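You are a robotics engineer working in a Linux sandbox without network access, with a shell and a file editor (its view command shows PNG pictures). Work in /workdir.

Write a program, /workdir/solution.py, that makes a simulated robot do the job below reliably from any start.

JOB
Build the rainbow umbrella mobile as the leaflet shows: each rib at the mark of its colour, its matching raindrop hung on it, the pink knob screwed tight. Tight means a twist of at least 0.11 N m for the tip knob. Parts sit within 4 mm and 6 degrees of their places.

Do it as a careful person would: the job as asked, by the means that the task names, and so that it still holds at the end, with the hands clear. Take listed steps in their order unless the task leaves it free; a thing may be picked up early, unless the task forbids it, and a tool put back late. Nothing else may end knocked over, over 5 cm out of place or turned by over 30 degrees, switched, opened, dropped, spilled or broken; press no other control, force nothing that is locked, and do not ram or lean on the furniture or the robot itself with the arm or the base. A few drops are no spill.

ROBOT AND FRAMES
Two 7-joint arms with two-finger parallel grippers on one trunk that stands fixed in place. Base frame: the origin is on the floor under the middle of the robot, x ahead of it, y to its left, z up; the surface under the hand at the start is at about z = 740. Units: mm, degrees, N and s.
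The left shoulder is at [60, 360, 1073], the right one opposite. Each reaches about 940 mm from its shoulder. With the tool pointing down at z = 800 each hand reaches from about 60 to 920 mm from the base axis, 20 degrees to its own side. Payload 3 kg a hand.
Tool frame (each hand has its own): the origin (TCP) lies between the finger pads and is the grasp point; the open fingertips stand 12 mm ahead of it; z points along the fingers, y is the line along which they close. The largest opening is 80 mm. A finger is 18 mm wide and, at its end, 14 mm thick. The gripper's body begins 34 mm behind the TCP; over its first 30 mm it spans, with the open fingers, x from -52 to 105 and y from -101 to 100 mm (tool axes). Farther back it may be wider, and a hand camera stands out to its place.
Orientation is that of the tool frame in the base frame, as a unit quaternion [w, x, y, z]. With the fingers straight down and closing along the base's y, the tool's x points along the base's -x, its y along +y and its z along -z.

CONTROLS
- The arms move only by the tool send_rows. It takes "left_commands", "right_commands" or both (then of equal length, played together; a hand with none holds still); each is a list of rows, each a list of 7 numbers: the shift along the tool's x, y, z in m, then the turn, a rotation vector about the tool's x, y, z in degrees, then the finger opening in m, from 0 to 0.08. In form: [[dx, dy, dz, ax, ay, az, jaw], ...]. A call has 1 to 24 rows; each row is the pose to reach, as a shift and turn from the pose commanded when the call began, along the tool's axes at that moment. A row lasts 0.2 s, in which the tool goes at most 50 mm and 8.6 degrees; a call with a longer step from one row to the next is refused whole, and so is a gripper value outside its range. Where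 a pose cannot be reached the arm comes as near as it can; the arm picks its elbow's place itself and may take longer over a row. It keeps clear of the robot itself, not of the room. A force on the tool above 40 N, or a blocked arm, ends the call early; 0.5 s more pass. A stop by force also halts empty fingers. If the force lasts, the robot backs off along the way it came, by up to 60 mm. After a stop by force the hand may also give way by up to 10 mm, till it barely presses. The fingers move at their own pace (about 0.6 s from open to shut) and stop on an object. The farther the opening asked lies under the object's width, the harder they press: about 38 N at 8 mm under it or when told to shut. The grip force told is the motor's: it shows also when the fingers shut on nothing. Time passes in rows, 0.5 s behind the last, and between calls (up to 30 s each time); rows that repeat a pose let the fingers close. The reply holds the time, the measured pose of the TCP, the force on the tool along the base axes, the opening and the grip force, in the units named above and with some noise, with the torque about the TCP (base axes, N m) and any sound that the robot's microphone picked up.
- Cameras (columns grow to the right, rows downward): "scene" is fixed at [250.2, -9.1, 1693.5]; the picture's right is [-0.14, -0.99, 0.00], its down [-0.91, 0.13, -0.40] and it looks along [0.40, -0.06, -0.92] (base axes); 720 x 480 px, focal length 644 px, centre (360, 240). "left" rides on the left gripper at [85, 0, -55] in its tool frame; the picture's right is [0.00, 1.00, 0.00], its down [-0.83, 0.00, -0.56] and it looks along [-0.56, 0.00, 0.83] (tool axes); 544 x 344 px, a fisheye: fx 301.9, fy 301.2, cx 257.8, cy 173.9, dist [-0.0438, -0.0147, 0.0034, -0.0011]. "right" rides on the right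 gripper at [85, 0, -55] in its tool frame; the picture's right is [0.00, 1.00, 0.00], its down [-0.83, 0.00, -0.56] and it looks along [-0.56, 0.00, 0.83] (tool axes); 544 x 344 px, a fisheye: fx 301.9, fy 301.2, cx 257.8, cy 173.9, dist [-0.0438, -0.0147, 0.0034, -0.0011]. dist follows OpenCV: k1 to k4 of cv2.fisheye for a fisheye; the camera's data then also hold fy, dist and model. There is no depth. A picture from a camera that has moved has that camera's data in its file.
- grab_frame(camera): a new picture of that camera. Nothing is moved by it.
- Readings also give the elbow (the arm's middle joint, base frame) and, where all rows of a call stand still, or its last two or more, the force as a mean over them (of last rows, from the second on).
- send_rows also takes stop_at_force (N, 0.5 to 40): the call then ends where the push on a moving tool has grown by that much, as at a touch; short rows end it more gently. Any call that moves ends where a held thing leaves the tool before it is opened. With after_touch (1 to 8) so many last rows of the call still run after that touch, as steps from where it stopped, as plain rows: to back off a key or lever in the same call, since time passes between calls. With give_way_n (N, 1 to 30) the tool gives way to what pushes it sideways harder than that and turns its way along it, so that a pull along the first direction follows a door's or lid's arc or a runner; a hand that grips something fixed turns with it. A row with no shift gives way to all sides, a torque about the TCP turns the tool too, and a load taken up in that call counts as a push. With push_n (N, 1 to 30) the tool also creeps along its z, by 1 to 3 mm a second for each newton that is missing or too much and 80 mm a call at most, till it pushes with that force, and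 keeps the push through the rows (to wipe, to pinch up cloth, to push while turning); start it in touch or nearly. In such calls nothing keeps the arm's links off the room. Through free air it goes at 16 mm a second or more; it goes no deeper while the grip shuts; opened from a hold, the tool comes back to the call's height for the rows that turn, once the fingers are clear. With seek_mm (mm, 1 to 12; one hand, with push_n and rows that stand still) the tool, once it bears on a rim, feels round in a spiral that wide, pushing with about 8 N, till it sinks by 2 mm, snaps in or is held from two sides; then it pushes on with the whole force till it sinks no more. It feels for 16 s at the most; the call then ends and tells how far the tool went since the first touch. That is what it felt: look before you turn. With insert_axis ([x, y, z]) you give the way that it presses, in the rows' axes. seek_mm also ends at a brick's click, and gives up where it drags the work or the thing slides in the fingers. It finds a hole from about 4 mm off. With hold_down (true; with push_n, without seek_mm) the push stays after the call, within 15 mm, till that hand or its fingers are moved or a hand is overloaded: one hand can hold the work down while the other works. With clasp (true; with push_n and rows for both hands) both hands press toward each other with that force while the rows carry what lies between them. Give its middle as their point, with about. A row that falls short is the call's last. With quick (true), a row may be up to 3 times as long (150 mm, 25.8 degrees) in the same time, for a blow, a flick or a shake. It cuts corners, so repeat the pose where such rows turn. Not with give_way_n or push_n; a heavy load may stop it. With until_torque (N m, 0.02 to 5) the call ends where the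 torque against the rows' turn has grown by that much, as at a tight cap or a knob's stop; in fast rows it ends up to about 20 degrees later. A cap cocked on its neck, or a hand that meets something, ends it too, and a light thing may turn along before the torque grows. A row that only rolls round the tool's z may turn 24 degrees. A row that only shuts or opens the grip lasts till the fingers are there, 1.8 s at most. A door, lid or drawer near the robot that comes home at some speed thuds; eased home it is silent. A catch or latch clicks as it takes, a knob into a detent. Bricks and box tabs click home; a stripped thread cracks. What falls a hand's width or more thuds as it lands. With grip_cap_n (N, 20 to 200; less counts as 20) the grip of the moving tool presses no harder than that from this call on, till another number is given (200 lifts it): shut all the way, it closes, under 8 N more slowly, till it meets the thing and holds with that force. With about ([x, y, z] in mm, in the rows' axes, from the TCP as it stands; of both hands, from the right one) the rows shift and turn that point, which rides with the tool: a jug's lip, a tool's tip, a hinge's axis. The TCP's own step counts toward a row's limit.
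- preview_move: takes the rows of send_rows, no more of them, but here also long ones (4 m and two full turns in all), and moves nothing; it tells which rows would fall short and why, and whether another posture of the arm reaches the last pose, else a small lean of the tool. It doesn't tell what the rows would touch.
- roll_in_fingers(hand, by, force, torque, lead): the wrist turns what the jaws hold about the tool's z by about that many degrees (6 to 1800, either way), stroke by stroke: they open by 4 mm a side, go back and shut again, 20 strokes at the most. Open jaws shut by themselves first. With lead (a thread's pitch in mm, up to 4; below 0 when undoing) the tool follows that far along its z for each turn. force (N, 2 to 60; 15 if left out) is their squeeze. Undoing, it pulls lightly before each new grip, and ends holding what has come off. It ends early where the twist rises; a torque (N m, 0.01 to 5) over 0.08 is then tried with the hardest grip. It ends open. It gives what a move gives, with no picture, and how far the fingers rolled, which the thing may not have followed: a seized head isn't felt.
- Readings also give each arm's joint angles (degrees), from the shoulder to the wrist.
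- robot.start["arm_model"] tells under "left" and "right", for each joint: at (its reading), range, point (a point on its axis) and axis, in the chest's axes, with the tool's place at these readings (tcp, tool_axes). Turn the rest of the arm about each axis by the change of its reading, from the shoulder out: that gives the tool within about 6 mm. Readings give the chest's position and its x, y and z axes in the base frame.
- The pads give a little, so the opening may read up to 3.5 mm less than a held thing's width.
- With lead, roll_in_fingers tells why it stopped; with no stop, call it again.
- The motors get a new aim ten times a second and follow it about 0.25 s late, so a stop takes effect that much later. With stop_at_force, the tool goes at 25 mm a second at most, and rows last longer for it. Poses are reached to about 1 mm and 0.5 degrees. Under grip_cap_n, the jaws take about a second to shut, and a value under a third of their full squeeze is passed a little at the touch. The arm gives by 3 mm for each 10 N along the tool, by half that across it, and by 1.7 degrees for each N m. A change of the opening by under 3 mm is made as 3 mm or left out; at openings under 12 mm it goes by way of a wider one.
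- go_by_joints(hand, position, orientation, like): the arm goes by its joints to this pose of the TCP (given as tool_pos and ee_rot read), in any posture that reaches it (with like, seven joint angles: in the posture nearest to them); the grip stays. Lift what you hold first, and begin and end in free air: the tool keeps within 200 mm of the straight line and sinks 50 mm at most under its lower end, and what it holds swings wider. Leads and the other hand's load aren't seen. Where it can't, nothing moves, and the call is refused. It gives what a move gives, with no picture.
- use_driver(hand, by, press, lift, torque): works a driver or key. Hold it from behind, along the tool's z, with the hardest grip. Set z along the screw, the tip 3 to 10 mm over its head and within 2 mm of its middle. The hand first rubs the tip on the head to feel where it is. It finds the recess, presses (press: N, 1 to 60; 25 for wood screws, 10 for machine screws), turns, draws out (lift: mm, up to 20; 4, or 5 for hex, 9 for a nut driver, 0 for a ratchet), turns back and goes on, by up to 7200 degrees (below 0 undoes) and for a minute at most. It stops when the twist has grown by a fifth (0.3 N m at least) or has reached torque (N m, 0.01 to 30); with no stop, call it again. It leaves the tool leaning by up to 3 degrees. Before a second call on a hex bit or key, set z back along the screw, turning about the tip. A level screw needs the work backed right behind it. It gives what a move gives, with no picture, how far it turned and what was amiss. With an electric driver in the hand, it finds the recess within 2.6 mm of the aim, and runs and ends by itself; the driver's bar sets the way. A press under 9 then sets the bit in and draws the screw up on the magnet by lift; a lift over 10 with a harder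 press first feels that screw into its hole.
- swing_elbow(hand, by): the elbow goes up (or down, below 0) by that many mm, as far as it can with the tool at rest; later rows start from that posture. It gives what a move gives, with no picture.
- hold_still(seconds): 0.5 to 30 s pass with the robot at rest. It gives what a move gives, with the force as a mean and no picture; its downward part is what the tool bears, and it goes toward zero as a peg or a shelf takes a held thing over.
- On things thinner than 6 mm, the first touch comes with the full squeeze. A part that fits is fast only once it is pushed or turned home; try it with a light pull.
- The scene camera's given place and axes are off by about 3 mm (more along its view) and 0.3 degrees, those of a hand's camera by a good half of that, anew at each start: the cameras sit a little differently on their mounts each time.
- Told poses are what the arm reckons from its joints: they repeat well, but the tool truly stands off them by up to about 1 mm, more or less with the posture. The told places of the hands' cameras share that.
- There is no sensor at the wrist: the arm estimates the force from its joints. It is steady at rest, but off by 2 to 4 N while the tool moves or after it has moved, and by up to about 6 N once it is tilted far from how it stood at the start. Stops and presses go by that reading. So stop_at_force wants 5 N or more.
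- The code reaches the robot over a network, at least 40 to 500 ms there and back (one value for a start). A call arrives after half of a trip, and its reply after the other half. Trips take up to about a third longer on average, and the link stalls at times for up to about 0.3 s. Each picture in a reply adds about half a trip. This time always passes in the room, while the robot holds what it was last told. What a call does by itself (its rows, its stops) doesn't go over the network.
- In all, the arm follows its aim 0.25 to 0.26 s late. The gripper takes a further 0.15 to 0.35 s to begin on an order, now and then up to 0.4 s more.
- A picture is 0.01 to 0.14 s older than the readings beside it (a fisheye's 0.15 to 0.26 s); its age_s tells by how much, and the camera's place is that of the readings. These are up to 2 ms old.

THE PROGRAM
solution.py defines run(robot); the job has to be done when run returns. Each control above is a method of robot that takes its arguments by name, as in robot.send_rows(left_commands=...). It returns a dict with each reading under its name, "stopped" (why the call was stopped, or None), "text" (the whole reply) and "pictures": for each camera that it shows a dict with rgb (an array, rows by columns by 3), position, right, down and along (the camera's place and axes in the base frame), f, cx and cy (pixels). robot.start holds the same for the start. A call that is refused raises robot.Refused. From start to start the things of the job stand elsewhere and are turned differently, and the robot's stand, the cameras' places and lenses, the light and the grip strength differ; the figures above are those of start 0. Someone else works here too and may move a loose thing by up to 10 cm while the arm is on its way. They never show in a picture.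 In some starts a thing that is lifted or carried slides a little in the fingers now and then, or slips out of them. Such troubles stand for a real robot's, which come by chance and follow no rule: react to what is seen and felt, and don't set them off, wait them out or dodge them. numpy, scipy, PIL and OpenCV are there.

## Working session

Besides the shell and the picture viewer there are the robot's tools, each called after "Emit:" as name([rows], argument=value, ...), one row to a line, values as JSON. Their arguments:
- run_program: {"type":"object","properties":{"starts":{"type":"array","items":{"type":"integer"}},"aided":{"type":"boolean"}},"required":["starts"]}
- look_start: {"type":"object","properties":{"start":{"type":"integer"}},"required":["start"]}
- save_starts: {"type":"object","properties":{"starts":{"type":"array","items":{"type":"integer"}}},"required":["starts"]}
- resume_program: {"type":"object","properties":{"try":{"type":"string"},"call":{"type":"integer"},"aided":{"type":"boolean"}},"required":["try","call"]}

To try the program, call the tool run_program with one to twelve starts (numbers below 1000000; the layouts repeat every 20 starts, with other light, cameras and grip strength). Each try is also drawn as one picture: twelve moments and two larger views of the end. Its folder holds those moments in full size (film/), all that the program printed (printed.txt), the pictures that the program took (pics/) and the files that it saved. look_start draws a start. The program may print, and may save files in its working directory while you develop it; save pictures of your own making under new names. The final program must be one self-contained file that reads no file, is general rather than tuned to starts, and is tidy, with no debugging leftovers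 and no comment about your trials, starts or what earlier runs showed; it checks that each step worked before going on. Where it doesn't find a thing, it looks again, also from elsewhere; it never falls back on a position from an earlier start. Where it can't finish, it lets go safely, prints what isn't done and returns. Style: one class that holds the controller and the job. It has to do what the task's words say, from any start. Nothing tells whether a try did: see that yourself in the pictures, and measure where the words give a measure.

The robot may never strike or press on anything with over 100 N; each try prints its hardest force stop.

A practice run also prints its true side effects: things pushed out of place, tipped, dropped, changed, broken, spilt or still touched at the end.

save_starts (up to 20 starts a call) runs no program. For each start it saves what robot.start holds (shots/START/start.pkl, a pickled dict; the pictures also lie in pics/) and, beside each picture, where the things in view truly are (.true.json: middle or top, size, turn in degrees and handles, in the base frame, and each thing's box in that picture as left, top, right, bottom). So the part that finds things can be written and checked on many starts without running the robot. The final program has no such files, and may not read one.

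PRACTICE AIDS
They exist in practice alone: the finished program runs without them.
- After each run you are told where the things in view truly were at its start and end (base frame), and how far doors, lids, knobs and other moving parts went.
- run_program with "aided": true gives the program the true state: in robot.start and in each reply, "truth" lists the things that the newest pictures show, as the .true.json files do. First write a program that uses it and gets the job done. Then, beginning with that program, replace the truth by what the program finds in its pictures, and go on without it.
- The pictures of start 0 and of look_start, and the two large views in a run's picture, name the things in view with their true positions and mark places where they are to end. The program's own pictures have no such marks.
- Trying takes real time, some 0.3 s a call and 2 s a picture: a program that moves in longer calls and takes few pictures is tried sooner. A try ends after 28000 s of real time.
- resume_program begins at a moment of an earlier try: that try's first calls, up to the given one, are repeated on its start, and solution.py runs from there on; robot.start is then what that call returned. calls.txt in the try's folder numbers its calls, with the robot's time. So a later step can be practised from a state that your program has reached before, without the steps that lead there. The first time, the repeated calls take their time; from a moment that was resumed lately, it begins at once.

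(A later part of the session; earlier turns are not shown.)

```bash
cd /workdir && ls && wc -l src/*.py && cat dev/mk.sh && cat dev/hook.py && sed -n 1,330p src/3_job.py
```

```text
dev
pics
runs
shots
solution.py
src
start0
v
  255 src/1_geometry.py
  338 src/2_vision.py
 1128 src/3_job.py
 1721 total
#!/bin/bash
# mk.sh [experiment files]: dev build
cd /workdir; cat src/*.py dev/hook.py "$@" > solution.py; python3 -c "import ast;ast.parse(open('solution.py').read())"


# ================================================================== dev hook
import pickle as _pk, time as _tm, traceback as _tb, os as _os, sys as _sys
np.set_printoptions(suppress=True, linewidth=220, precision=2)
_LOG = []; _REC = []; _FITS = []; _STATES = {}; _B = []
_init0 = MobileBuilder.__init__
def _init(self, robot): _init0(self, robot); _B.append(self)
MobileBuilder.__init__ = _init
def _snap(b):
    import copy
    d = {k: copy.deepcopy(v) for k, v in vars(b).items() if k not in ('robot', 'readings', 'things')}
    d['things'] = {n: dict(t, shape=_name(t), pose=t['pose'].copy()) for n, t in b.things.items()}
    d['grip'] = {h: tuple(g) for h, g in b.grip.items()}
    return d
def restore(robot, run, call):
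    'call: numbered as in that run\'s own log'
    b = MobileBuilder(robot); d = _pk.load(open(f'/workdir/runs/{run}/states.pkl', 'rb'))[call]
    vars(b).update(d); b.grip = {h: Grip(*g) for h, g in b.grip.items()}
    for t in b.things.values(): t['shape'] = SHAPES[t['shape']]
    rec = _pk.load(open(f'/workdir/runs/{run}/rec.pkl', 'rb'))
    for r in rec[:call + 1]: b.readings.update(r[2])
    b.readings.update(robot.start)
    return b
def same_moment(robot, run, call):
    r = _pk.load(open(f'/workdir/runs/{run}/rec.pkl', 'rb'))[call]
    if r[0] != 'grab_frame': return abs(r[2]['clock'] - robot.start.get('clock', -9)) < 0.2
    c = r[1]['camera']; p = robot.start.get('pictures', {}).get(c)
    return p is not None and norm(np.subtract(p['position'], r[2]['pictures'][c]['position'])) < 0.3
def log(*a): _LOG.append(' '.join(str(x) for x in a))
def brief(p): return np.round([*spot(p), *Rotation.from_matrix(p[:3,:3]).as_euler('ZYX',degrees=True)],1)
class Spy:
    def __init__(s, robot, replay=None):
        s.r = robot; s.replay = replay or []; s.start = s.replay[0][2] if s.replay else robot.start; s.n = 0; s.h = 'left'
        _REC.append(('start', {}, s.start))
    def __getattr__(s, name):
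        if name == 'Refused': return s.r.Refused
        def f(**kw):
            if _B: _STATES[s.n] = _snap(_B[-1])
            s.n += 1
            if s.n < len(s.replay):
                rep = s.replay[s.n][2]
                assert s.replay[s.n][0] == name, ('replay differs', s.n, name, s.replay[s.n][0])
            else:
                try: rep = getattr(s.r, name)(**kw)
                except Exception as e:
                    log(f'#{s.n}', name, 'REFUSED', e); raise
            _REC.append((name, kw, rep))
            h = s.h = kw.get('hand') or ('left' if 'left_commands' in kw else 'right' if 'right_commands' in kw else s.h)
            o = {k: v for k, v in kw.items() if not k.endswith('_commands')}
            if name == 'grab_frame': log(f'#{s.n} picture', kw['camera'], *[l for l in rep['text'].split('\n') if l.startswith('heard')])
            elif h + '_tool_pos' in rep:
                log(f'#{s.n}', name[:4], h[0], len(kw.get(h + '_commands', [])), o or '', 'p', np.array(rep[h + '_tool_pos']), 'F', np.array(rep[h + '_ft_force']), 'M', rep[h + '_moment'][2], 'w', rep[h + '_grip_width'], 't', rep['clock'], 'STOP ' + str(rep['stopped'])[:90] if rep['stopped'] else '')
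                extra = [l for l in rep['text'].split('\n') if not l.startswith(('left', 'right', 'clock', 'chest', 'stopped', 'stops so far'))]
                if extra: log('     text:', ' | '.join(extra)[:400])
            return rep
        return f
_fit0 = fit
def _name(it):
    for k, v in SHAPES.items():
        if it['shape'] is v: return k
    return 'pads'
def fit(views, items, slack, others=(), **kw):
    r = _fit0(views, items, slack, others, **kw)
    fr = kw.get('frame'); fr = items[0]['pose'] if fr is None else fr
    log(f'   fit{len(_FITS)}', _name(items[0]), items[0]['tone'], f'x{len(items)} v{len(views)}', 'd', untwist(inv(fr) @ r[0] @ fr), 'share %.2f n %d' % r[1:3], 'at', brief(r[0] @ fr))
    _FITS.append(dict(views=list(views), items=[dict(i) for i in items], others=[dict(i) for i in others], slack=slack, kw=kw, out=r))
    return r
def _finish():
    open('log.txt', 'w').write('\n'.join(_LOG) + '\n')
    with open('states.pkl', 'wb') as f: _pk.dump(_STATES, f)
    with open('rec.pkl', 'wb') as f: _pk.dump(_REC, f)
    if _os.environ.get('KEEPFITS'): _pk.dump(_FITS, open('fits.pkl', 'wb'))
_run0 = globals().get('run')
RESUME = None
def run(robot):
    replay = None
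    if RESUME: replay = _pk.load(open(f'/workdir/runs/{RESUME[0]}/rec.pkl', 'rb'))[:RESUME[1] + 1]
    try: (globals().get('experiment') or _run0)(Spy(robot, replay))
    except Exception: log(_tb.format_exc()); print(_tb.format_exc()[-500:])
    finally: _finish()

_print0 = print
def print(*a): log('PRINT', *a); _print0(*a)
_att0 = MobileBuilder.attempt
def _att(self, step, *a): log('=====', step.__name__, *a); return _att0(self, step, *a)
MobileBuilder.attempt = _att
_fes0 = far_end_shift
def far_end_shift(view, item):
    r = _fes0(view, item); log('   far end', None if r is None else view['tool'][:3, :3].T @ r); return r
_ask0 = MobileBuilder.askew
def _ask(self, name): r = _ask0(self, name); log('ASKEW', name, round(r, 1), self.off_notch(name)); return r
MobileBuilder.askew = _ask


# ------------------------------------------------------------------ the job

HANDS = ("left", "right")
OTHER = {"left": "right", "right": "left"}
SIDE = {"left": 1.0, "right": -1.0}
SHOULDER = {"left": np.array([60.0, 360.0]), "right": np.array([60.0, -360.0])}
SHOULDER_HEIGHT = 1073.0
REACH = 722.0               # from a shoulder to its wrist
CLEAR_HEIGHT = 945.0        # above all that stands on the table
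TABLE_FRONT = 200.0         # before the racks' middle
ELBOW_ROOM = 178.0          # round the stand's axis, for a hand beside the ribs
TIGHT = 0.11
PITCH = 1.2                 # of the stud's thread
FLAT = ("rib", "raindrop")
RIBS = [colour + " rib" for colour in COLOURS]
RAINDROPS = [colour + " raindrop" for colour in COLOURS]
FITTER = {"rib": "left", "raindrop": "right"}
MIDDLE = {"rib": (22.0, 0.0, 28.0), "raindrop": (0.0, 0.0, -25.0)}
WRIST_MIDDLE = -45.0        # of the last joint
NOTCH = shift(80.6, 0.0, -2.2)      # a hanging raindrop's hole, in its rib's frame
DROP_LEAN = 15.0            # outward, so that the inner finger clears the rib
LET_GO = (-3.8, 0.4, 22.0)  # out, up and lean from which a raindrop settles in the middle of its notch
WAY_OFF = (-7.5, 0.0, 18.0)         # by which the parted fingers let it come upright without a swing
SAG = 1.5                   # of a rib in its slot
ASKEW = 4.8                 # a raindrop that hangs further from square is hung anew
GENTLY = {"speed": 25.0, "stop_at_force": 8.0}
TRIES = 8


# A grip: the tool in a part's frame, the width between the fingers, what can be done so and how
# much wider the fingers come. The part can be fitted as it is held, or passed to the other hand,
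# or only laid out elsewhere.
Grip = namedtuple("Grip", "tool width use spare", defaults=[14.0])
FIT, PASS, LAY, USELESS = range(4)
SHUT = Grip(np.eye(4), 0.0, USELESS, 0.0)
TIPS = shift(z=10.5)        # where the fingers hold a flat part by its edges


class Trouble(Exception):
    """A step did not work; `missing` names a thing that has to be looked for."""

    def __init__(self, text, missing=None):
        super().__init__(text)
        self.missing = missing


class Blocked(Trouble):
    """A thing can't be taken as it lies."""


def kind_of(name):
    return name.split()[-1]


def rib_of(raindrop):
    return raindrop.replace("raindrop", "rib")


def slot_pose(stand, colour):
    return stand @ turn(z=colour * SECTOR) @ shift(x=SLOT_RADIUS)


def upright(pose, height):
    return shift(*spot(pose)[:2], height) @ turn(z=bearing(pose[:3, 0]))


def levelled(pose, about):
    """The pose of a flat part, turned level about a point."""
    return turned(pose, least_turn(pose[:3, 1], (0, 0, np.sign(pose[2, 1]))), about)


def resting(item, pose):
    """The pose of a flat part made level where it nearly is, and lifted out of the table."""
    if abs(pose[2, 1]) > np.cos(np.radians(8.0)):
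        pose = levelled(pose, carry(pose, item["shape"]["skin"].mean(0)))
    return shift(z=max(TABLE - carry(pose, item["shape"]["skin"])[:, 2].min(), 0.0)) @ pose


def by_edge(grip):
    """Whether a tool, given in a flat part's frame, stands square to that part."""
    return abs(grip[1, 2]) > 0.7


def face_grip(x, z, angle, camera=0, use=FIT):
    return Grip(shift(x, 0, z) @ turn(y=angle) @ turn(z=camera) @ turn(x=180), 4.0, use)


def edge_grips(x, z, width, angles, use):
    return [Grip(shift(x, 0, z) @ turn(y=angle) @ turn(z=side) @ turn(y=90) @ inv(TIPS), width, use)
            for angle in angles for side in (-90, 90)]


def round_grips(height, width):
    return [Grip(shift(z=height) @ turn(z=angle) @ turn(x=180), width, FIT) for angle in range(0, 360, 15)]


GRIPS = {
    "rib": [Grip(shift(17, 0, 49 + 0.6 * abs(angle)) @ turn(x=180 + angle), 4.0, FIT) for angle in (0, -5, 5)],
    "raindrop": [face_grip(0, 35, 0, camera) for camera in (0, 180)],
    "ring": round_grips(14.5, 36.0),
    "knob": round_grips(16.0, 25.0),
}
# For parts that have fallen.
SPARE_GRIPS = {
    "rib": [face_grip(x, z, angle) for x, z in ((17, 49), (38, 43)) for angle in (-12, 12)]
    + [face_grip(x, z, angle, 180, PASS) for x, z, angle in ((-10, 12, -98), (-10, 8, -124), (-2, -9, -150))]
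    + [face_grip(x, z, angle, camera, LAY) for camera in (0, 180)
       for x, z, angle in ((-6, 52, -30), (55, 33, 40), (86, 3, 100), (50, 5, 170), (0, -8, 200))]
    + edge_grips(0, -13, 12.0, (0, -10, 10), PASS) + edge_grips(0, -13, 12.0, (170, 180, 190), LAY)
    + edge_grips(18, 27.5, 55.0, (78, 90, 102, 258, 270, 282), LAY)
    + edge_grips(88, 4, 8.5, (70, 90, 110, 250, 270, 290), LAY),
    "raindrop": [face_grip(0, 33, angle, camera) for angle in (-12, 12) for camera in (0, 180)]
    + [face_grip(*arc(0, -27, 16, 90 - angle, 0, 1)[0], angle, 180 * (angle < 0), PASS)
       for angle in (-150, -124, -98, 98, 124, 150)]
    + [face_grip(0, z, angle, camera, LAY) for camera in (0, 180) for z, angle in ((30, -60), (30, 60), (-43, 180))]
    + edge_grips(0, -27, 36.0, (0, -12, 12, -24, 24), PASS) + edge_grips(0, -27, 36.0, (160, 180, 200), LAY)
    + edge_grips(0, 10, 19.0, (0, -14, 14, 166, 180, 194), LAY),
}


def plumb(grip, pose):
    """What becomes of a grip on a fallen part at this pose when the hand stays upright."""
    tool = pose @ grip.tool
    tilt = least_turn(tool[:3, 2], (0, 0, -1))
    if norm(tilt) < 6.5:
        return grip
    if by_edge(grip.tool):
        about, skew, spare = spot(tool @ TIPS), norm(tilt), grip.spare
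    else:
        about, skew, spare = spot(tool), abs(tilt @ tool[:3, 1]), grip.spare + 30.0 * abs(tool[2, 1])
    use = USELESS if norm(tilt) > 44.0 else LAY if skew > 14.0 else grip.use
    return Grip(inv(pose) @ turned(tool, tilt, about), grip.width, use, spare)


def room(tool, opening, points):
    """The least gap between points and the hand as it comes along its z."""
    points = carry(inv(tool), points)
    gaps = [np.maximum(low - [0, 0, 1000] - points, points - high) for _, low, high, _ in hand_shape(opening)["solids"]]
    return min((norm(np.maximum(gap, 0), axis=1) + np.minimum(gap.max(1), 0)).min() for gap in gaps)


def apart(a, b):
    """The level distance between two poses."""
    return norm(spot(a)[:2] - spot(b)[:2])


class MobileBuilder:
    def __init__(self, robot):
        self.robot = robot
        self.readings = dict(robot.start)
        self.opening = {hand: 80.0 for hand in HANDS}
        self.mount = {}             # hand: the correction of its camera's place
        self.white = {}
        self.overviews = 0
        self.troubled = False
        self.things = {}
        self.racked = set()         # the flat parts that stand untouched in their racks
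        self.lost = set()           # what has to be looked for before it is used
        self.held = {}              # hand: the name of what it holds, and the tool in that thing's frame
        self.grip = {}              # hand: the grip that it last shut with
        self.squeezed = {}          # hand: its width when its hold was last checked
        self.mounted = ["stand"]    # the stand and all that is on it
        self.area = None            # the cells of the table round the racks
        self.site = None            # where the mobile is built
        self.vacated = {}           # hand: where its tool last took a part
        self.tried = Counter()      # the grips tried on parts that have gone astray

    # -------------------------------------------------------------- moving

    def tool(self, hand):
        w, x, y, z = self.readings[hand + "_ee_rot"]
        pose = shift(*self.readings[hand + "_tool_pos"])
        pose[:3, :3] = Rotation.from_quat([x, y, z, w]).as_matrix()
        return pose

    def width(self, hand):
        return self.readings[hand + "_grip_width"]

    def pose(self, name):
        return self.things[name]["pose"]

    def set_pose(self, name, pose):
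        motion = pose @ inv(self.pose(name))
        for key in self.body(name):
            self.things[key]["pose"] = motion @ self.pose(key)

    def call(self, control, **arguments):
        reply = getattr(self.robot, control)(**arguments)
        self.readings.update(reply)
        for hand, (name, grip) in self.held.items():
            self.set_pose(name, self.tool(hand) @ inv(grip))
            if self.width(hand) < self.squeezed[hand] / 2:
                del self.held[hand]
                raise Trouble(f"the {name} has slipped out", name)
        return reply

    def wrist(self, hand, pose):
        """The middle of the wrist's range at this place, as a turn about the vertical."""
        return bearing(spot(pose)[:2] - SHOULDER[hand]) - 50.0 * SIDE[hand]

    def yaw(self, hand, pose):
        return wrap(bearing(pose[:3, 1]) - 90.0, self.wrist(hand, pose))

    def strain(self, hand, pose):
        """Below 1 where the arm reaches a pose, and the smaller the more easily."""
        x, y, z = carry(inv(pose @ shift(z=-210.0)), [*SHOULDER[hand], SHOULDER_HEIGHT])
        return max(np.hypot(np.hypot(x, y) - 88.0, z) / REACH,
                   abs(self.yaw(hand, pose) - self.wrist(hand, pose)) / 157.0)

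    def send(self, hand, poses, start=None, **options):
        """Plays poses as rows; tells whether they all ran."""
        start = self.tool(hand) if start is None else start
        rows = [[*(step[:3] / 1000), *step[3:], self.opening[hand] / 1000]
                for step in (untwist(inv(start) @ pose) for pose in poses)]
        reply = self.call("send_rows", **{hand + "_commands": np.array(rows).tolist()}, **options)
        miss = untwist(inv(poses[-1]) @ self.tool(hand))
        return not reply["stopped"] and norm(miss[:3]) < 12.0 and norm(miss[3:]) < 4.0

    def leg(self, hand, start, goal, speed):
        """The poses of a straight move that eases in and out."""
        way, tilt = spot(goal) - spot(start), least_turn(start[:3, 2], goal[:3, 2])
        roll = wrap(untwist(inv(turn(*tilt) @ start) @ goal)[5], self.yaw(hand, start) - self.yaw(hand, goal))
        count = int(max(norm(way) / (0.2 * speed), (abs(roll) + norm(tilt)) / 8.2) + 2.0)
        pace = np.minimum(np.minimum(np.arange(1, count + 1), np.arange(count, 0, -1)) / 2.0, 1.0)
        return [shift(*(part * way)) @ turned(start, part * tilt, spot(start)) @ turn(z=part * roll)
                for part in np.cumsum(pace) / pace.sum()]

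    def move(self, hand, *goals, speed=220.0, **options):
        """Goes through the goals on straight ways; tells whether the hand got there."""
        poses = [self.tool(hand)]
        for goal in goals:
            poses += self.leg(hand, poses[-1], goal, speed)
        poses.append(poses[-1])
        for chunk in np.array_split(np.arange(1, len(poses)), int(np.ceil((len(poses) - 1) / 21))):
            if not self.send(hand, [poses[k] for k in chunk], poses[chunk[0] - 1], **options):
                return False
        return True

    def go(self, hand, *goals, **options):
        if not self.move(hand, *goals, **options):
            raise Trouble(f"the {hand} hand did not get where it should")

    def slide(self, hand, place, **options):
        """Shifts the held part to a place without turning it; tells whether it got there."""
        way = spot(place) - spot(self.pose(self.held[hand][0]))
        return self.move(hand, shift(*way) @ self.tool(hand), **options)

    def settle(self, hand, pose):
        """Brings the held part to a pose in free air and makes up for what the arm falls short."""
        self.go(hand, self.tool_for(hand, pose), **GENTLY)
        for _ in range(2):
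            if norm(spot(pose) - spot(self.pose(self.held[hand][0]))) > 0.6:
                self.slide(hand, pose)

    def rise(self, hand, height):
        self.go(hand, self.tool(hand) @ shift(z=-height), speed=70.0)

    def over(self, hand, pose):
        """The pose lifted till the hand and its load clear all that is on the table."""
        points = [(0, 0, 15), (0, 102, -34), (0, -102, -34), (106, 0, -38)]
        if hand in self.held:
            name, grip = self.held[hand]
            points += list(carry(inv(grip), self.things[name]["shape"]["skin"])) * (kind_of(name) in FLAT)
        return shift(z=max(CLEAR_HEIGHT - carry(pose, points)[:, 2].min(), 0.0)) @ pose

    def straighten(self, hand, may_rise=False):
        """Keeps the elbow in the arm's upright plane, away from the room to either side.

        An upper arm that stands upright can't be turned into that plane; raising the hand leans it back.
        """
        joints = self.readings[hand + "_joint angles"]
        if abs(joints[2]) > 15.0:
            rise = 11.0 * (joints[1] + 8.0) * (may_rise and abs(joints[1]) < 6.0)
            toward = bearing(spot(self.tool(hand) @ shift(z=-210.0))[:2] - SHOULDER[hand])
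            self.call("go_by_joints", hand=hand, position=(spot(self.tool(hand)) + (0, 0, rise)).tolist(),
                      orientation=list(self.readings[hand + "_ee_rot"]),
                      like=[float(-SIDE[hand] * toward), joints[1], 0.0, *joints[3:]])

    def travel(self, hand, goal, opening=None, **descent):
        """Up, across and down; empty fingers take the opening once they are up."""
        for pose in (self.tool(hand), goal):
            corner = self.over(hand, pose)
            if norm(untwist(inv(self.tool(hand)) @ corner)) > 3.0:
                self.go(hand, corner)
            self.straighten(hand, apart(corner, goal) > 100.0)
            if opening is not None and hand not in self.held:
                self.opening[hand] = opening
        if corner[2, 3] > goal[2, 3]:
            self.go(hand, goal, **descent)

    def rest(self, hand):
        right = -355.0 if self.site is None else self.site[1, 3] - 320.0
        return {"left": shift(340.0, 340.0, 1130.0), "right": shift(470.0, right, 1080.0)}[hand] @ DOWN

    def park(self, hand):
        if apart(self.tool(hand), self.rest(hand)) > 30.0:
            self.travel(hand, self.rest(hand))

    def roll(self, hand, angle):
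        """Turns the hand about its own axis."""
        parts = (1 - np.cos(np.linspace(0.0, np.pi, int(abs(angle) / 12.0) + 5))) / 2
        if not self.send(hand, [self.tool(hand) @ turn(z=angle * part) for part in parts[1:]]):
            raise Trouble(f"the {hand} wrist did not turn")

    def set_fingers(self, hand, opening):
        self.opening[hand] = opening
        self.send(hand, [self.tool(hand)] * 2)

    def hold(self, hand, name):
        """Notes that the hand holds a thing, which the fingers have centred between them."""
        pose = inv(self.tool(hand)) @ self.pose(name)
        if not by_edge(inv(pose)):
            normal = pose[:3, 1] if kind_of(name) in FLAT else unit(np.cross(pose[:3, 2], (1, 0, 0)))
            square = least_turn(normal, (0, np.sign(normal[1]), 0))
            pose = shift(y=-pose[1, 3]) @ turned(pose, square, spot(pose))
        self.held[hand], self.squeezed[hand] = (name, inv(pose)), self.width(hand)
        self.set_pose(name, self.tool(hand) @ pose)

    def holder(self, name):
        return next((hand for hand, (key, _) in self.held.items() if key == name), None)

    def release(self, hand, opening):
        self.held.pop(hand, None)
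        self.set_fingers(hand, opening)

    def tool_for(self, hand, pose):
        """Where the tool has to be for the part that it holds to be at `pose`."""
        return pose @ self.held[hand][1]
```

```bash
cd /workdir && sed -n 330,740p src/3_job.py
```

```text
        return pose @ self.held[hand][1]

    def skin(self, names):
        return np.vstack([carry(self.pose(name), self.things[name]["shape"]["skin"]) for name in names])

    def body(self, name):
        """The things that move with a thing."""
        return self.mounted if name == "stand" else [name]

    def surroundings(self, name):
        return self.skin([key for key in self.things if key not in self.body(name) and not self.holder(key)])

    def overreach(self, pose):
        """How far the hand goes behind the racks, where the leaflet leans back, or far to their sides."""
        x, y, z = carry(pose, [(0, 101, -36), (0, -101, -36), (106, 0, -38), (-53, 0, -42)]).T
        behind = x - self.pose("rib rack")[0, 3] - 0.65 * (z - TABLE) - 125.0
        right = self.pose("raindrop rack")[1, 3] - 240.0 - y
        left = np.minimum(y - self.pose("rib rack")[1, 3] - 150.0, TABLE + 150.0 - z)
        return max(behind.max(), right.max(), 5.0 * left.max(), 0.0)

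    # -------------------------------------------------------------- seeing

    def look(self, hand):
        picture = self.call("grab_frame", camera=hand)["pictures"][hand]
        u, _, v = np.linalg.svd(np.array([picture["right"], picture["down"], picture["along"]]).T)
        told = shift(*picture["position"])
        told[:3, :3] = u @ v
        tool = told @ inv(CAMERA)
        if hand not in self.white:
            self.white[hand] = white_balance(picture["rgb"])
        return {"rgb": (picture["rgb"] / self.white[hand]).astype(np.float32),
                "pose": tool @ self.mount.get(hand, np.eye(4)) @ CAMERA, "tool": tool, "hand": hand,
                "opening": self.width(hand), "focal": np.array([picture["f"], picture["fy"]]),
                "centre": np.array([picture["cx"], picture["cy"]]) - 0.5, "dist": list(picture["dist"]),
                "hands": [thing(hand_shape(self.width(h)), self.tool(h)) for h in HANDS]}

    def calibrate(self, hand, views):
        """Finds how the camera sits on the hand from the finger pads in its pictures."""
        own = [{**view, "pose": CAMERA, "hands": []} for view in views]
        motion, share, _ = fit(own, [thing(pads_shape(views[0]["opening"]), np.eye(4), DARK)],
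                               [2, 2, 2, 0.2, 0.2, 0.2], reaches=(12, 8, 4, 2, 2), frame=shift(*spot(CAMERA)))
        if share < 0.5:
            raise Trouble(f"the {hand} camera does not show its fingers")
        self.mount[hand] = inv(motion)
        for view in views:
            view["pose"] = view["tool"] @ self.mount[hand] @ CAMERA

    def match(self, views, names, slack, guess=None, **options):
        """Fits known things as one body; gives the first one's pose, the share and the points found."""
        guess = self.pose(names[0]) if guess is None else guess
        step = guess @ inv(self.pose(names[0]))
        items = [{**self.things[name], "pose": step @ self.pose(name)} for name in names]
        others = [item for name, item in self.things.items() if name not in names]
        motion, share, found = fit(views, items, slack, others, **options)
        return motion @ guess, share, found

    def locate(self, views, name, slack, least=0.6, **options):
        """Corrects the pose of a thing that is about where it is thought to be; tells whether it is."""
        pose, share, _ = self.match(views, self.body(name), slack, **options)
        if share > least:
            self.set_pose(name, pose)
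        return share > least

    def find_rack(self, views, kind):
        best = 0.0, None, None
        for guess in rack_guesses(views, SHAPES[kind + " rack"]):
            parts = [thing(SHAPES[kind], guess @ place) for place in RACK_PLACES[kind]]
            votes = np.array([face_tones(views, part, [p for p in parts if p is not part]) for part in parts])
            for part, tone in zip(parts, linear_sum_assignment(-votes)[1]):
                part["tone"] = tone
            motion, share, _ = fit(views, parts, [6, 6, 0.01, 0.1, 0.1, 3], reaches=(8, 6, 4, 3, 2), frame=guess)
            if share > best[0]:
                best = share, motion @ guess, [{**part, "pose": motion @ part["pose"]} for part in parts]
        share, rack, parts = best
        if share > 0.4:
            self.things[kind + " rack"] = thing(SHAPES[kind + " rack"], rack)
            for part in parts:
                self.things[f"{COLOURS[part['tone']]} {kind}"] = part
                self.racked.add(f"{COLOURS[part['tone']]} {kind}")
        return share > 0.4

    def find(self, views, name, least=0.55):
        """Searches all that the views show for a thing; tells whether it is there."""
        item = self.things.setdefault(name, thing(SHAPES[kind_of(name)], np.eye(4),
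                                                  {"ring": DARK, "knob": PINK}.get(name)))
        names, slack, reaches = [name], [8, 8, 0.3, 0.1, 0.1, 0.1], (14, 9, 6, 4, 2.5, 2)
        if name == "stand":
            ribs = [self.things[key]["tone"] for key in self.mounted if kind_of(key) == "rib"]
            names, guesses, slack = self.mounted, stand_guesses(views, self.area, ribs), [*slack[:5], 6]
        elif kind_of(name) in FLAT:
            twins = [other for other in self.things.values() if other is not item and other["tone"] == item["tone"]]
            guesses = [item["pose"], *tumbled_guesses(views, item, twins, self.area)]
            slack, reaches = [4, 4, 4, 6, 6, 6], (8, 5, 3, 2, 2)
        else:
            guesses = {"ring": ring_guesses, "knob": knob_guesses}[name](views, self.area)
            if name in self.lost and len(self.mounted) > 1:
                guesses.append(self.pose("stand") @ shift(z={"ring": RING_SEAT, "knob": STUD_TOP - 4.0}[name]))
        matches = [(*self.match(views, names, slack, guess, reaches=reaches), guess[2, 3]) for guess in guesses]
        pose, share, found, height = max(matches, key=lambda match: match[1] * match[2] * (match[1] > least))
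        if share > least and found > 30:
            self.set_pose(name, resting(item, pose) if kind_of(name) in FLAT else upright(pose, height))
        return share > least and found > 30

    def overview(self):
        """Pictures of the whole table from both hands, from other places each time."""
        views, aside = [], shift(*[(0, 0), (45, -50), (-40, 45)][self.overviews % 3])
        self.overviews += 1
        for hand, y in (("left", 110.0), ("right", -230.0)):
            self.park(OTHER[hand])
            own = []
            for x, tilt in ((540.0, 0.0), (620.0, 28.0)):
                self.travel(hand, aside @ shift(x, y, 1060.0) @ turn(y=tilt) @ DOWN, 80.0)
                own.append(self.look(hand))
            if hand not in self.mount:
                self.calibrate(hand, own)
            views += own
        return views

    def views_round(self, place):
        """Pictures of a place from several sides."""
        hand = min(HANDS, key=lambda hand: (hand in self.held, norm(spot(place)[:2] - SHOULDER[hand])))
        self.park(OTHER[hand])
        views = []
        for angle in (-120.0, -40.0, 40.0, 120.0):
            pose = shift(*spot(place)[:2], 965.0) @ turn(z=self.wrist(hand, place) + angle) @ shift(x=-40.0) @ DOWN
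            if self.strain(hand, pose) < 1.0:
                self.travel(hand, self.over(hand, pose), 80.0)
                views.append(self.look(hand))
        return views

    def search(self, name):
        """Looks for a lost thing round its last place, then all over the table."""
        def find_near(least):
            views = self.views_round(self.pose(name))
            return views and self.find(views, name, least)

        if name in self.lost:
            self.racked.discard(name)
            if not (find_near(0.55) or self.find(self.overview(), name, 0.35) and find_near(0.45)):
                raise Trouble(f"the {name} was not found")
            self.lost.remove(name)

    def see_stand(self, view):
        """Makes sure of the stand's pose, last by its hub alone, as the ribs have play."""
        self.set_pose("stand", upright(self.pose("stand"), HUB_TOP))
        if not (self.locate([view], "stand", [3, 3, 0.3, 0.1, 0.1, 2], 0.5, reaches=(9, 6, 4, 2.5, 2))
                or self.find([view], "stand", 0.35)):
            raise Trouble("the stand is not to be seen", "stand")
        pose, share, found = self.match([view], ["stand"], [1, 1, 0.3, 0.1, 0.1, 1], reaches=(3, 2, 2))
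        if share > 0.6 and found > 20:
            self.set_pose("stand", pose)

    def see_rib(self, view, name):
        """Finds how a mounted rib sits in its slot; under the knob it can only give sideways."""
        guess = slot_pose(self.pose("stand"), self.things[name]["tone"]) @ turn(y=SAG)
        slack = [1, 1, 0.1, 2, 0.15, 2] if "knob" in self.mounted else [1, 1, 1, 2, 3, 2]
        if not self.locate([view], name, slack, 0.5, guess=guess, reaches=(12, 8, 5, 3, 2, 2)):
            raise Trouble(f"the {name} is not to be seen in its slot", name)

    def survey(self, _):
        views = self.overview()
        for kind in FLAT:
            if not self.find_rack(views, kind):
                raise Trouble(f"the {kind}s were not found")
        x, left, right = self.pose("rib rack")[0, 3], self.pose("rib rack")[1, 3], self.pose("raindrop rack")[1, 3]
        self.area = ((GRID > (x - TABLE_FRONT, right - 290.0)) & (GRID < (x + 280.0, left + 200.0))).all(2)
        for name in ("stand", "ring", "knob"):
            if not self.find(views, name):
                raise Trouble(f"the {name} was not found")
        y = (left + right) / 2 - 2.0
        reached = [SHOULDER[hand][0] + np.sqrt(farthest ** 2 - (y - SHOULDER[hand][1]) ** 2)
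                   for hand, farthest in (("left", 726.0), ("right", 595.0))]
        self.site = shift(min(x - 50.0, *reached), y, HUB_TOP)
        self.vacated["right"] = shift(z=12.0) @ self.free_place("ring") @ DOWN

    # -------------------------------------------------------------- picking up and setting down

    def astray(self, name):
        return kind_of(name) in FLAT and name not in self.racked

    def grips(self, name):
        if self.astray(name):
            return [plumb(grip, self.pose(name)) for grip in GRIPS[kind_of(name)] + SPARE_GRIPS[kind_of(name)]]
        if name != "stand":
            return GRIPS[kind_of(name)]
        if "knob" in self.mounted:
            return round_grips(KNOB_SEAT + 16.0, 25.0)
        if len(self.mounted) > 1:
            return round_grips((KNOB_SEAT if "ring" in self.mounted else RING_SEAT) + 14.0, 5.0)
        return round_grips(48.0, 14.0)

    def access(self, hands, grip, tool, points):
        """For each of the hands that gets at this pose of the tool, how well it does."""
        if tool[2, 3] < TABLE + 12.4 or self.overreach(tool) > 100.0:
            return {}
        hands = [hand for hand in hands
                 if self.strain(hand, tool) < 1.0 and apart(tool, self.rest(OTHER[hand])) > 220.0]
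        gap = 10.0 * bool(hands)
        for pose in (shift(z=4.0 * by_edge(grip.tool)) @ tool,
                     *(shift(z=height) @ tool @ shift(z=-50.0) for height in (30.0, 60.0, 90.0, 120.0))):
            if gap > 1.5:
                gap = min(gap, room(pose, grip.width + grip.spare, points))
        merit = gap - min(self.overreach(tool), 20.0) - 0.05 * self.overreach(tool) - 1.5 * lean(tool)
        return {hand: merit - self.strain(hand, tool) for hand in hands if gap > 1.5}

    def best_grip(self, name, hands=HANDS, goal=None, worst=LAY):
        """The merit, the rank and the hand of the grip that suits best, also at `goal`; None if there is none."""
        grips, points, options = self.grips(name), self.surroundings(name), []
        for rank, grip in enumerate(grips):
            tool = self.pose(name) @ grip.tool
            merits = self.access(hands if grip.use <= worst else [], grip, tool, points)
            for hand in merits if goal is None else self.access(merits, grip, goal @ grip.tool, points):
                fitter = FITTER.get(kind_of(name), hand)
                cost = 70.0 * grip.use or 1.5 * lean(grip.tool) * (lean(grip.tool) > 10.0)
                cost += 40.0 * (hand != {FIT: fitter, PASS: OTHER[fitter], LAY: "right"}[grip.use])
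                cost += 40.0 * abs(grip.tool[1, 1]) * by_edge(grip.tool) + 25.0 * self.tried[name, rank, hand]
                cost += 0.002 * abs(self.yaw(hand, tool) - self.yaw(hand, self.tool(hand)))
                options.append((merits[hand] - cost, rank, hand))
        return max(options, default=None)

    def would_do(self, moved, pose, test):
        """Whether a thing would stand free at another pose, and `test()` hold."""
        before = self.pose(moved)
        self.set_pose(moved, shift(z=6.0) @ pose)
        free = KDTree(self.surroundings(moved)).query(self.skin(self.body(moved)))[0].min() > 5.5
        self.set_pose(moved, pose)
        result = free and test()
        self.set_pose(moved, before)
        return result

    def move_aside(self, name, test):
        """Moves the stand away from a part, between the racks, if there is a place at which `test()` holds."""
        stand, middle = self.pose("stand"), shift(self.pose("rib rack")[0, 3], self.site[1, 3], HUB_TOP)
        places = [shift(x, y) @ middle @ turn(z=bearing(stand[:3, 0]))
                  for x in (-130, -85, -40, 0, 45) for y in (-50, 0, 45, 85)]
        for place in sorted(places, key=lambda place: apart(place, stand)):
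            if apart(place, self.pose(name)) > apart(stand, self.pose(name)) + 20.0 \
                    and all(self.best_grip("stand", [hand], place) for hand in HANDS) \
                    and self.would_do("stand", place, test):
                self.move_stand(place)
                raise Trouble(f"the stand was in the way of the {name}", name)

    def best_push(self, name):
        """The hand and its first and last pose that get a part clear of what hems it in; None if there is no way."""
        skin, points = self.skin([name]), self.surroundings(name)
        if skin[:, 2].max() > TABLE + 8.0:
            return None
        middle = shift(*carry(self.pose(name), MIDDLE[kind_of(name)])[:2], TABLE + 13.8)
        beside, ways = KDTree(points[points[:, 2] < TABLE + 33.0, :2]), []
        for angle, length in product(range(0, 360, 10), (30, 60, 90, 120)):
            step = carry(turn(z=angle), (length, 0, 0))
            gaps = [beside.query(skin[:, :2] + part * step[:2])[0].min() for part in np.linspace(0, 1, 9)]
            if gaps[-1] > max(gaps[0] + 10.0, 24.0) and min(gaps) > min(gaps[0] - 1.5, 7.0) \
                    and middle[0, 3] + step[0] > self.pose("rib rack")[0, 3] - TABLE_FRONT + 40.0:
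                ways.append((0.2 * length - min(gaps[-1], 35.0), angle, length))
        for _, angle, length in sorted(ways):
            x, y, _ = carry(inv(middle @ turn(z=angle)), skin).T
            back = x[abs(y) < 15.0].min() - 19.0
            places = [middle @ turn(z=angle) @ shift(x=back + way) @ turn(z=-angle) for way in (0, length / 2, length)]
            options = []
            for yaw in range(0, 360, 30):
                tools, merits = [place @ turn(z=yaw) @ DOWN for place in places], HANDS
                for tool in tools:
                    merits = self.access(merits, SHUT, tool, points)
                options += [(merit, hand, tools[0], tools[-1]) for hand, merit in merits.items()]
            if options:
                return max(options, key=lambda option: option[0])[1:]
        return None

    def push(self, name, hand, start, end):
        """Pushes a part that lies on the table into the open with shut fingers."""
        self.park(OTHER[hand])
        self.travel(hand, start, 0.0, **GENTLY)
        self.move(hand, end, **GENTLY)
        self.set_pose(name, self.tool(hand) @ inv(start) @ self.pose(name))
        self.go(hand, shift(*4.0 * unit(spot(start) - spot(end))) @ self.tool(hand) @ shift(z=-20.0), speed=25.0)
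        raise Trouble(f"the {name} had to be pushed into the open", name)

    def make_way(self, name):
        """Does the first thing that helps to get at a part, after which the step has to begin anew."""
        self.move_aside(name, lambda: self.best_grip(name, worst=PASS))
        self.move_aside(name, lambda: self.best_grip(name))
        way = self.best_push(name)
        if way:
            self.push(name, *way)
        self.move_aside(name, lambda: self.best_push(name))

    def lay_out(self, hand):
        """Lays a part that can't be used as it is held flat on a rack or beside it, so that it can be taken better."""
        name, grip = self.held[hand]
        tool = self.vacated[hand] @ turn(x=0.0 if by_edge(grip) else 15.0)
        skin = carry(tool @ inv(grip), self.things[name]["shape"]["skin"])
        flat = levelled(tool @ inv(grip), spot(tool @ TIPS) if by_edge(grip) else skin[skin[:, 2].argmin()])
        skin = np.vstack([carry(flat, self.things[name]["shape"]["skin"]), carry(tool, (0, 0, 12))])
        foot = shift(*((skin.min(0) + skin.max(0)) / 2)[:2], skin[:, 2].min())
        places = [spot(self.pose(kind + " rack")) + (x, y, 2.5 - RACK_HEIGHT * (y != 0))
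                  for y in (0, -130) for kind in FLAT for x in (0, -55, 55)]
        options = []
        for motion in (shift(*place) @ turn(z=angle) @ inv(foot) for place in places for angle in range(0, 360, 30)):
            choice = self.access([hand], self.grip[hand], motion @ tool, self.surroundings(name)) \
                and self.would_do(name, motion @ flat, lambda: self.best_grip(name, worst=PASS))
            if choice:
                options.append((choice[0], shift(z=-2.0) @ motion @ tool))
        if not options:
            self.set_down(hand, self.vacated[hand])
            raise Blocked(f"there is no room to lay out the {name}", name)
        self.set_down(hand, max(options, key=lambda option: option[0])[1])
        raise Trouble(f"the {name} had to be laid out", name)

    def see_before_grip(self, view, name):
        """Finds a thing from close by; tells whether it is where it was thought to be."""
        before, seen = self.pose(name), True
        if name == "stand":
            self.see_stand(view)
        elif name in ("ring", "knob"):
            seen = self.locate([view], name, [3, 3, 0.3, 0.1, 0.1, 0.1]) or self.find([view], name)
        elif name in self.racked:
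            row = [name] + sorted(key for key in self.racked - {name} if kind_of(key) == kind_of(name))
            pose, share, _ = self.match([view], row, [2, 2, 0.1, 0.1, 0.1, 0.5], reaches=(12, 8, 4, 2.5, 2))
            if share > 0.5:
                for key in row:
                    self.set_pose(key, pose @ inv(before) @ self.pose(key))
            seen = self.locate([view], name, [0.5, 0.5, 0.3, 1, 1, 1], reaches=(3, 2, 2))
        else:
            seen = self.locate([view], name, [0.7, 0.7, 0.7, 0.5, 0.5, 0.5], 0.25, reaches=(10, 6, 4, 2, 2))
        if not seen:
            raise Trouble(f"the {name} is not to be seen", name)
        return apart(before, self.pose(name)) < 8.0

    def shut_on(self, hand, name, grip):
        self.set_fingers(hand, 0.0)
        if abs(self.width(hand) - grip.width) > 2.5 + 0.03 * grip.width:
            raise Trouble(f"the {name} is not between the fingers", name)
        self.grip[hand] = grip
        self.hold(hand, name)

    def take(self, name, hands, goal):
        """Looks at a thing from close by and grips it; gives the hand."""
        astray = self.astray(name)
        for _ in range(3):
            choice = self.best_grip(name, hands, goal)
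            if choice is None:
                if name != "stand":
                    self.make_way(name)
                raise Blocked(f"there is no way to take the {name}", name)
            _, rank, hand = choice
            grip = self.grips(name)[rank]
            self.park(OTHER[hand])
            self.tried[name, rank, hand] += astray
            self.travel(hand, self.pose(name) @ grip.tool @ shift(z=-50.0), grip.width + grip.spare,
                        **(GENTLY if astray else {}))
            if self.see_before_grip(self.look(hand), name):
                break
        else:
            raise Trouble(f"the {name} does not stay put")
        tool = self.pose(name) @ grip.tool
        if by_edge(grip.tool):
            self.move(hand, tool @ shift(z=-8.0), **GENTLY)
            self.move(hand, tool @ shift(z=8.0), speed=8.0, stop_at_force=7.0)
        elif not self.move(hand, tool, **GENTLY):
            raise Trouble(f"the fingers met something at the {name}", name)
        self.shut_on(hand, name, grip)
        if name != "stand":
            self.vacated[hand] = self.tool(hand)
        if kind_of(name) in FLAT:
            self.racked.discard(name)
            self.rise(hand, 25.0)
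        return hand

    def hand_over(self, hand):
        """Passes a flat part to the other hand, both leaning alike; gives that hand."""
        (name, own), other = self.held[hand], OTHER[hand]
        pose, axis = shift(*spot(self.site)[:2], 1040.0), own[:3, 2]
        pose[:3, :3] = Rotation.align_vectors([(0, -SIDE[hand], 0), (0, 0, -1)],
                                              unit(np.array([axis + (0, 0, 1), axis - (0, 0, 1)])))[0].as_matrix()
        self.travel(hand, pose @ shift(*-spot(own)) @ own)
        grip = min(GRIPS[kind_of(name)], key=lambda grip: lean(grip.tool) - 5.0 * grip.tool[:3, 0] @ axis
                   + self.strain(other, self.pose(name) @ grip.tool))
        self.travel(other, self.pose(name) @ grip.tool @ shift(z=-50.0), 26.0)
        if not self.locate([self.look(other)], name, [2, 2, 2, 3, 3, 3], 0.4, reaches=(20, 12, 8, 5, 3, 2)):
            raise Trouble(f"the {name} is not to be made out in the fingers")
        self.hold(hand, name)
        self.go(other, self.pose(name) @ grip.tool, **GENTLY)
        self.shut_on(other, name, grip)
        self.release(hand, self.width(hand) + 14.0)
        self.rise(hand, 60.0)
        return other

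    def pick(self, name, hands=HANDS, goal=None):
        """Gets a thing into a hand, held as it is needed; gives that hand."""
        self.search(name)
        hand, unsure = self.holder(name), self.astray(name)
        if hand and name in ("ring", "knob"):
            self.set_down(hand, self.vacated[hand])
        hand = self.holder(name) or self.take(name, hands, goal)
        self.park(OTHER[hand])
        if self.grip[hand].use == LAY:
            self.lay_out(hand)
        if self.grip[hand].use == PASS:
            hand = self.hand_over(hand)
        if unsure:
            self.gauge(hand)
        return hand

    def set_down(self, hand, tool):
        """Lowers the held part till it stands, with the tool at about this pose, and lets go."""
        name = self.held[hand][0]
        self.travel(hand, self.over(hand, tool))
        self.move(hand, shift(z=-1.0) @ tool, **GENTLY)
        self.release(hand, self.width(hand) + 14.0)
        if name in ("ring", "knob"):
```

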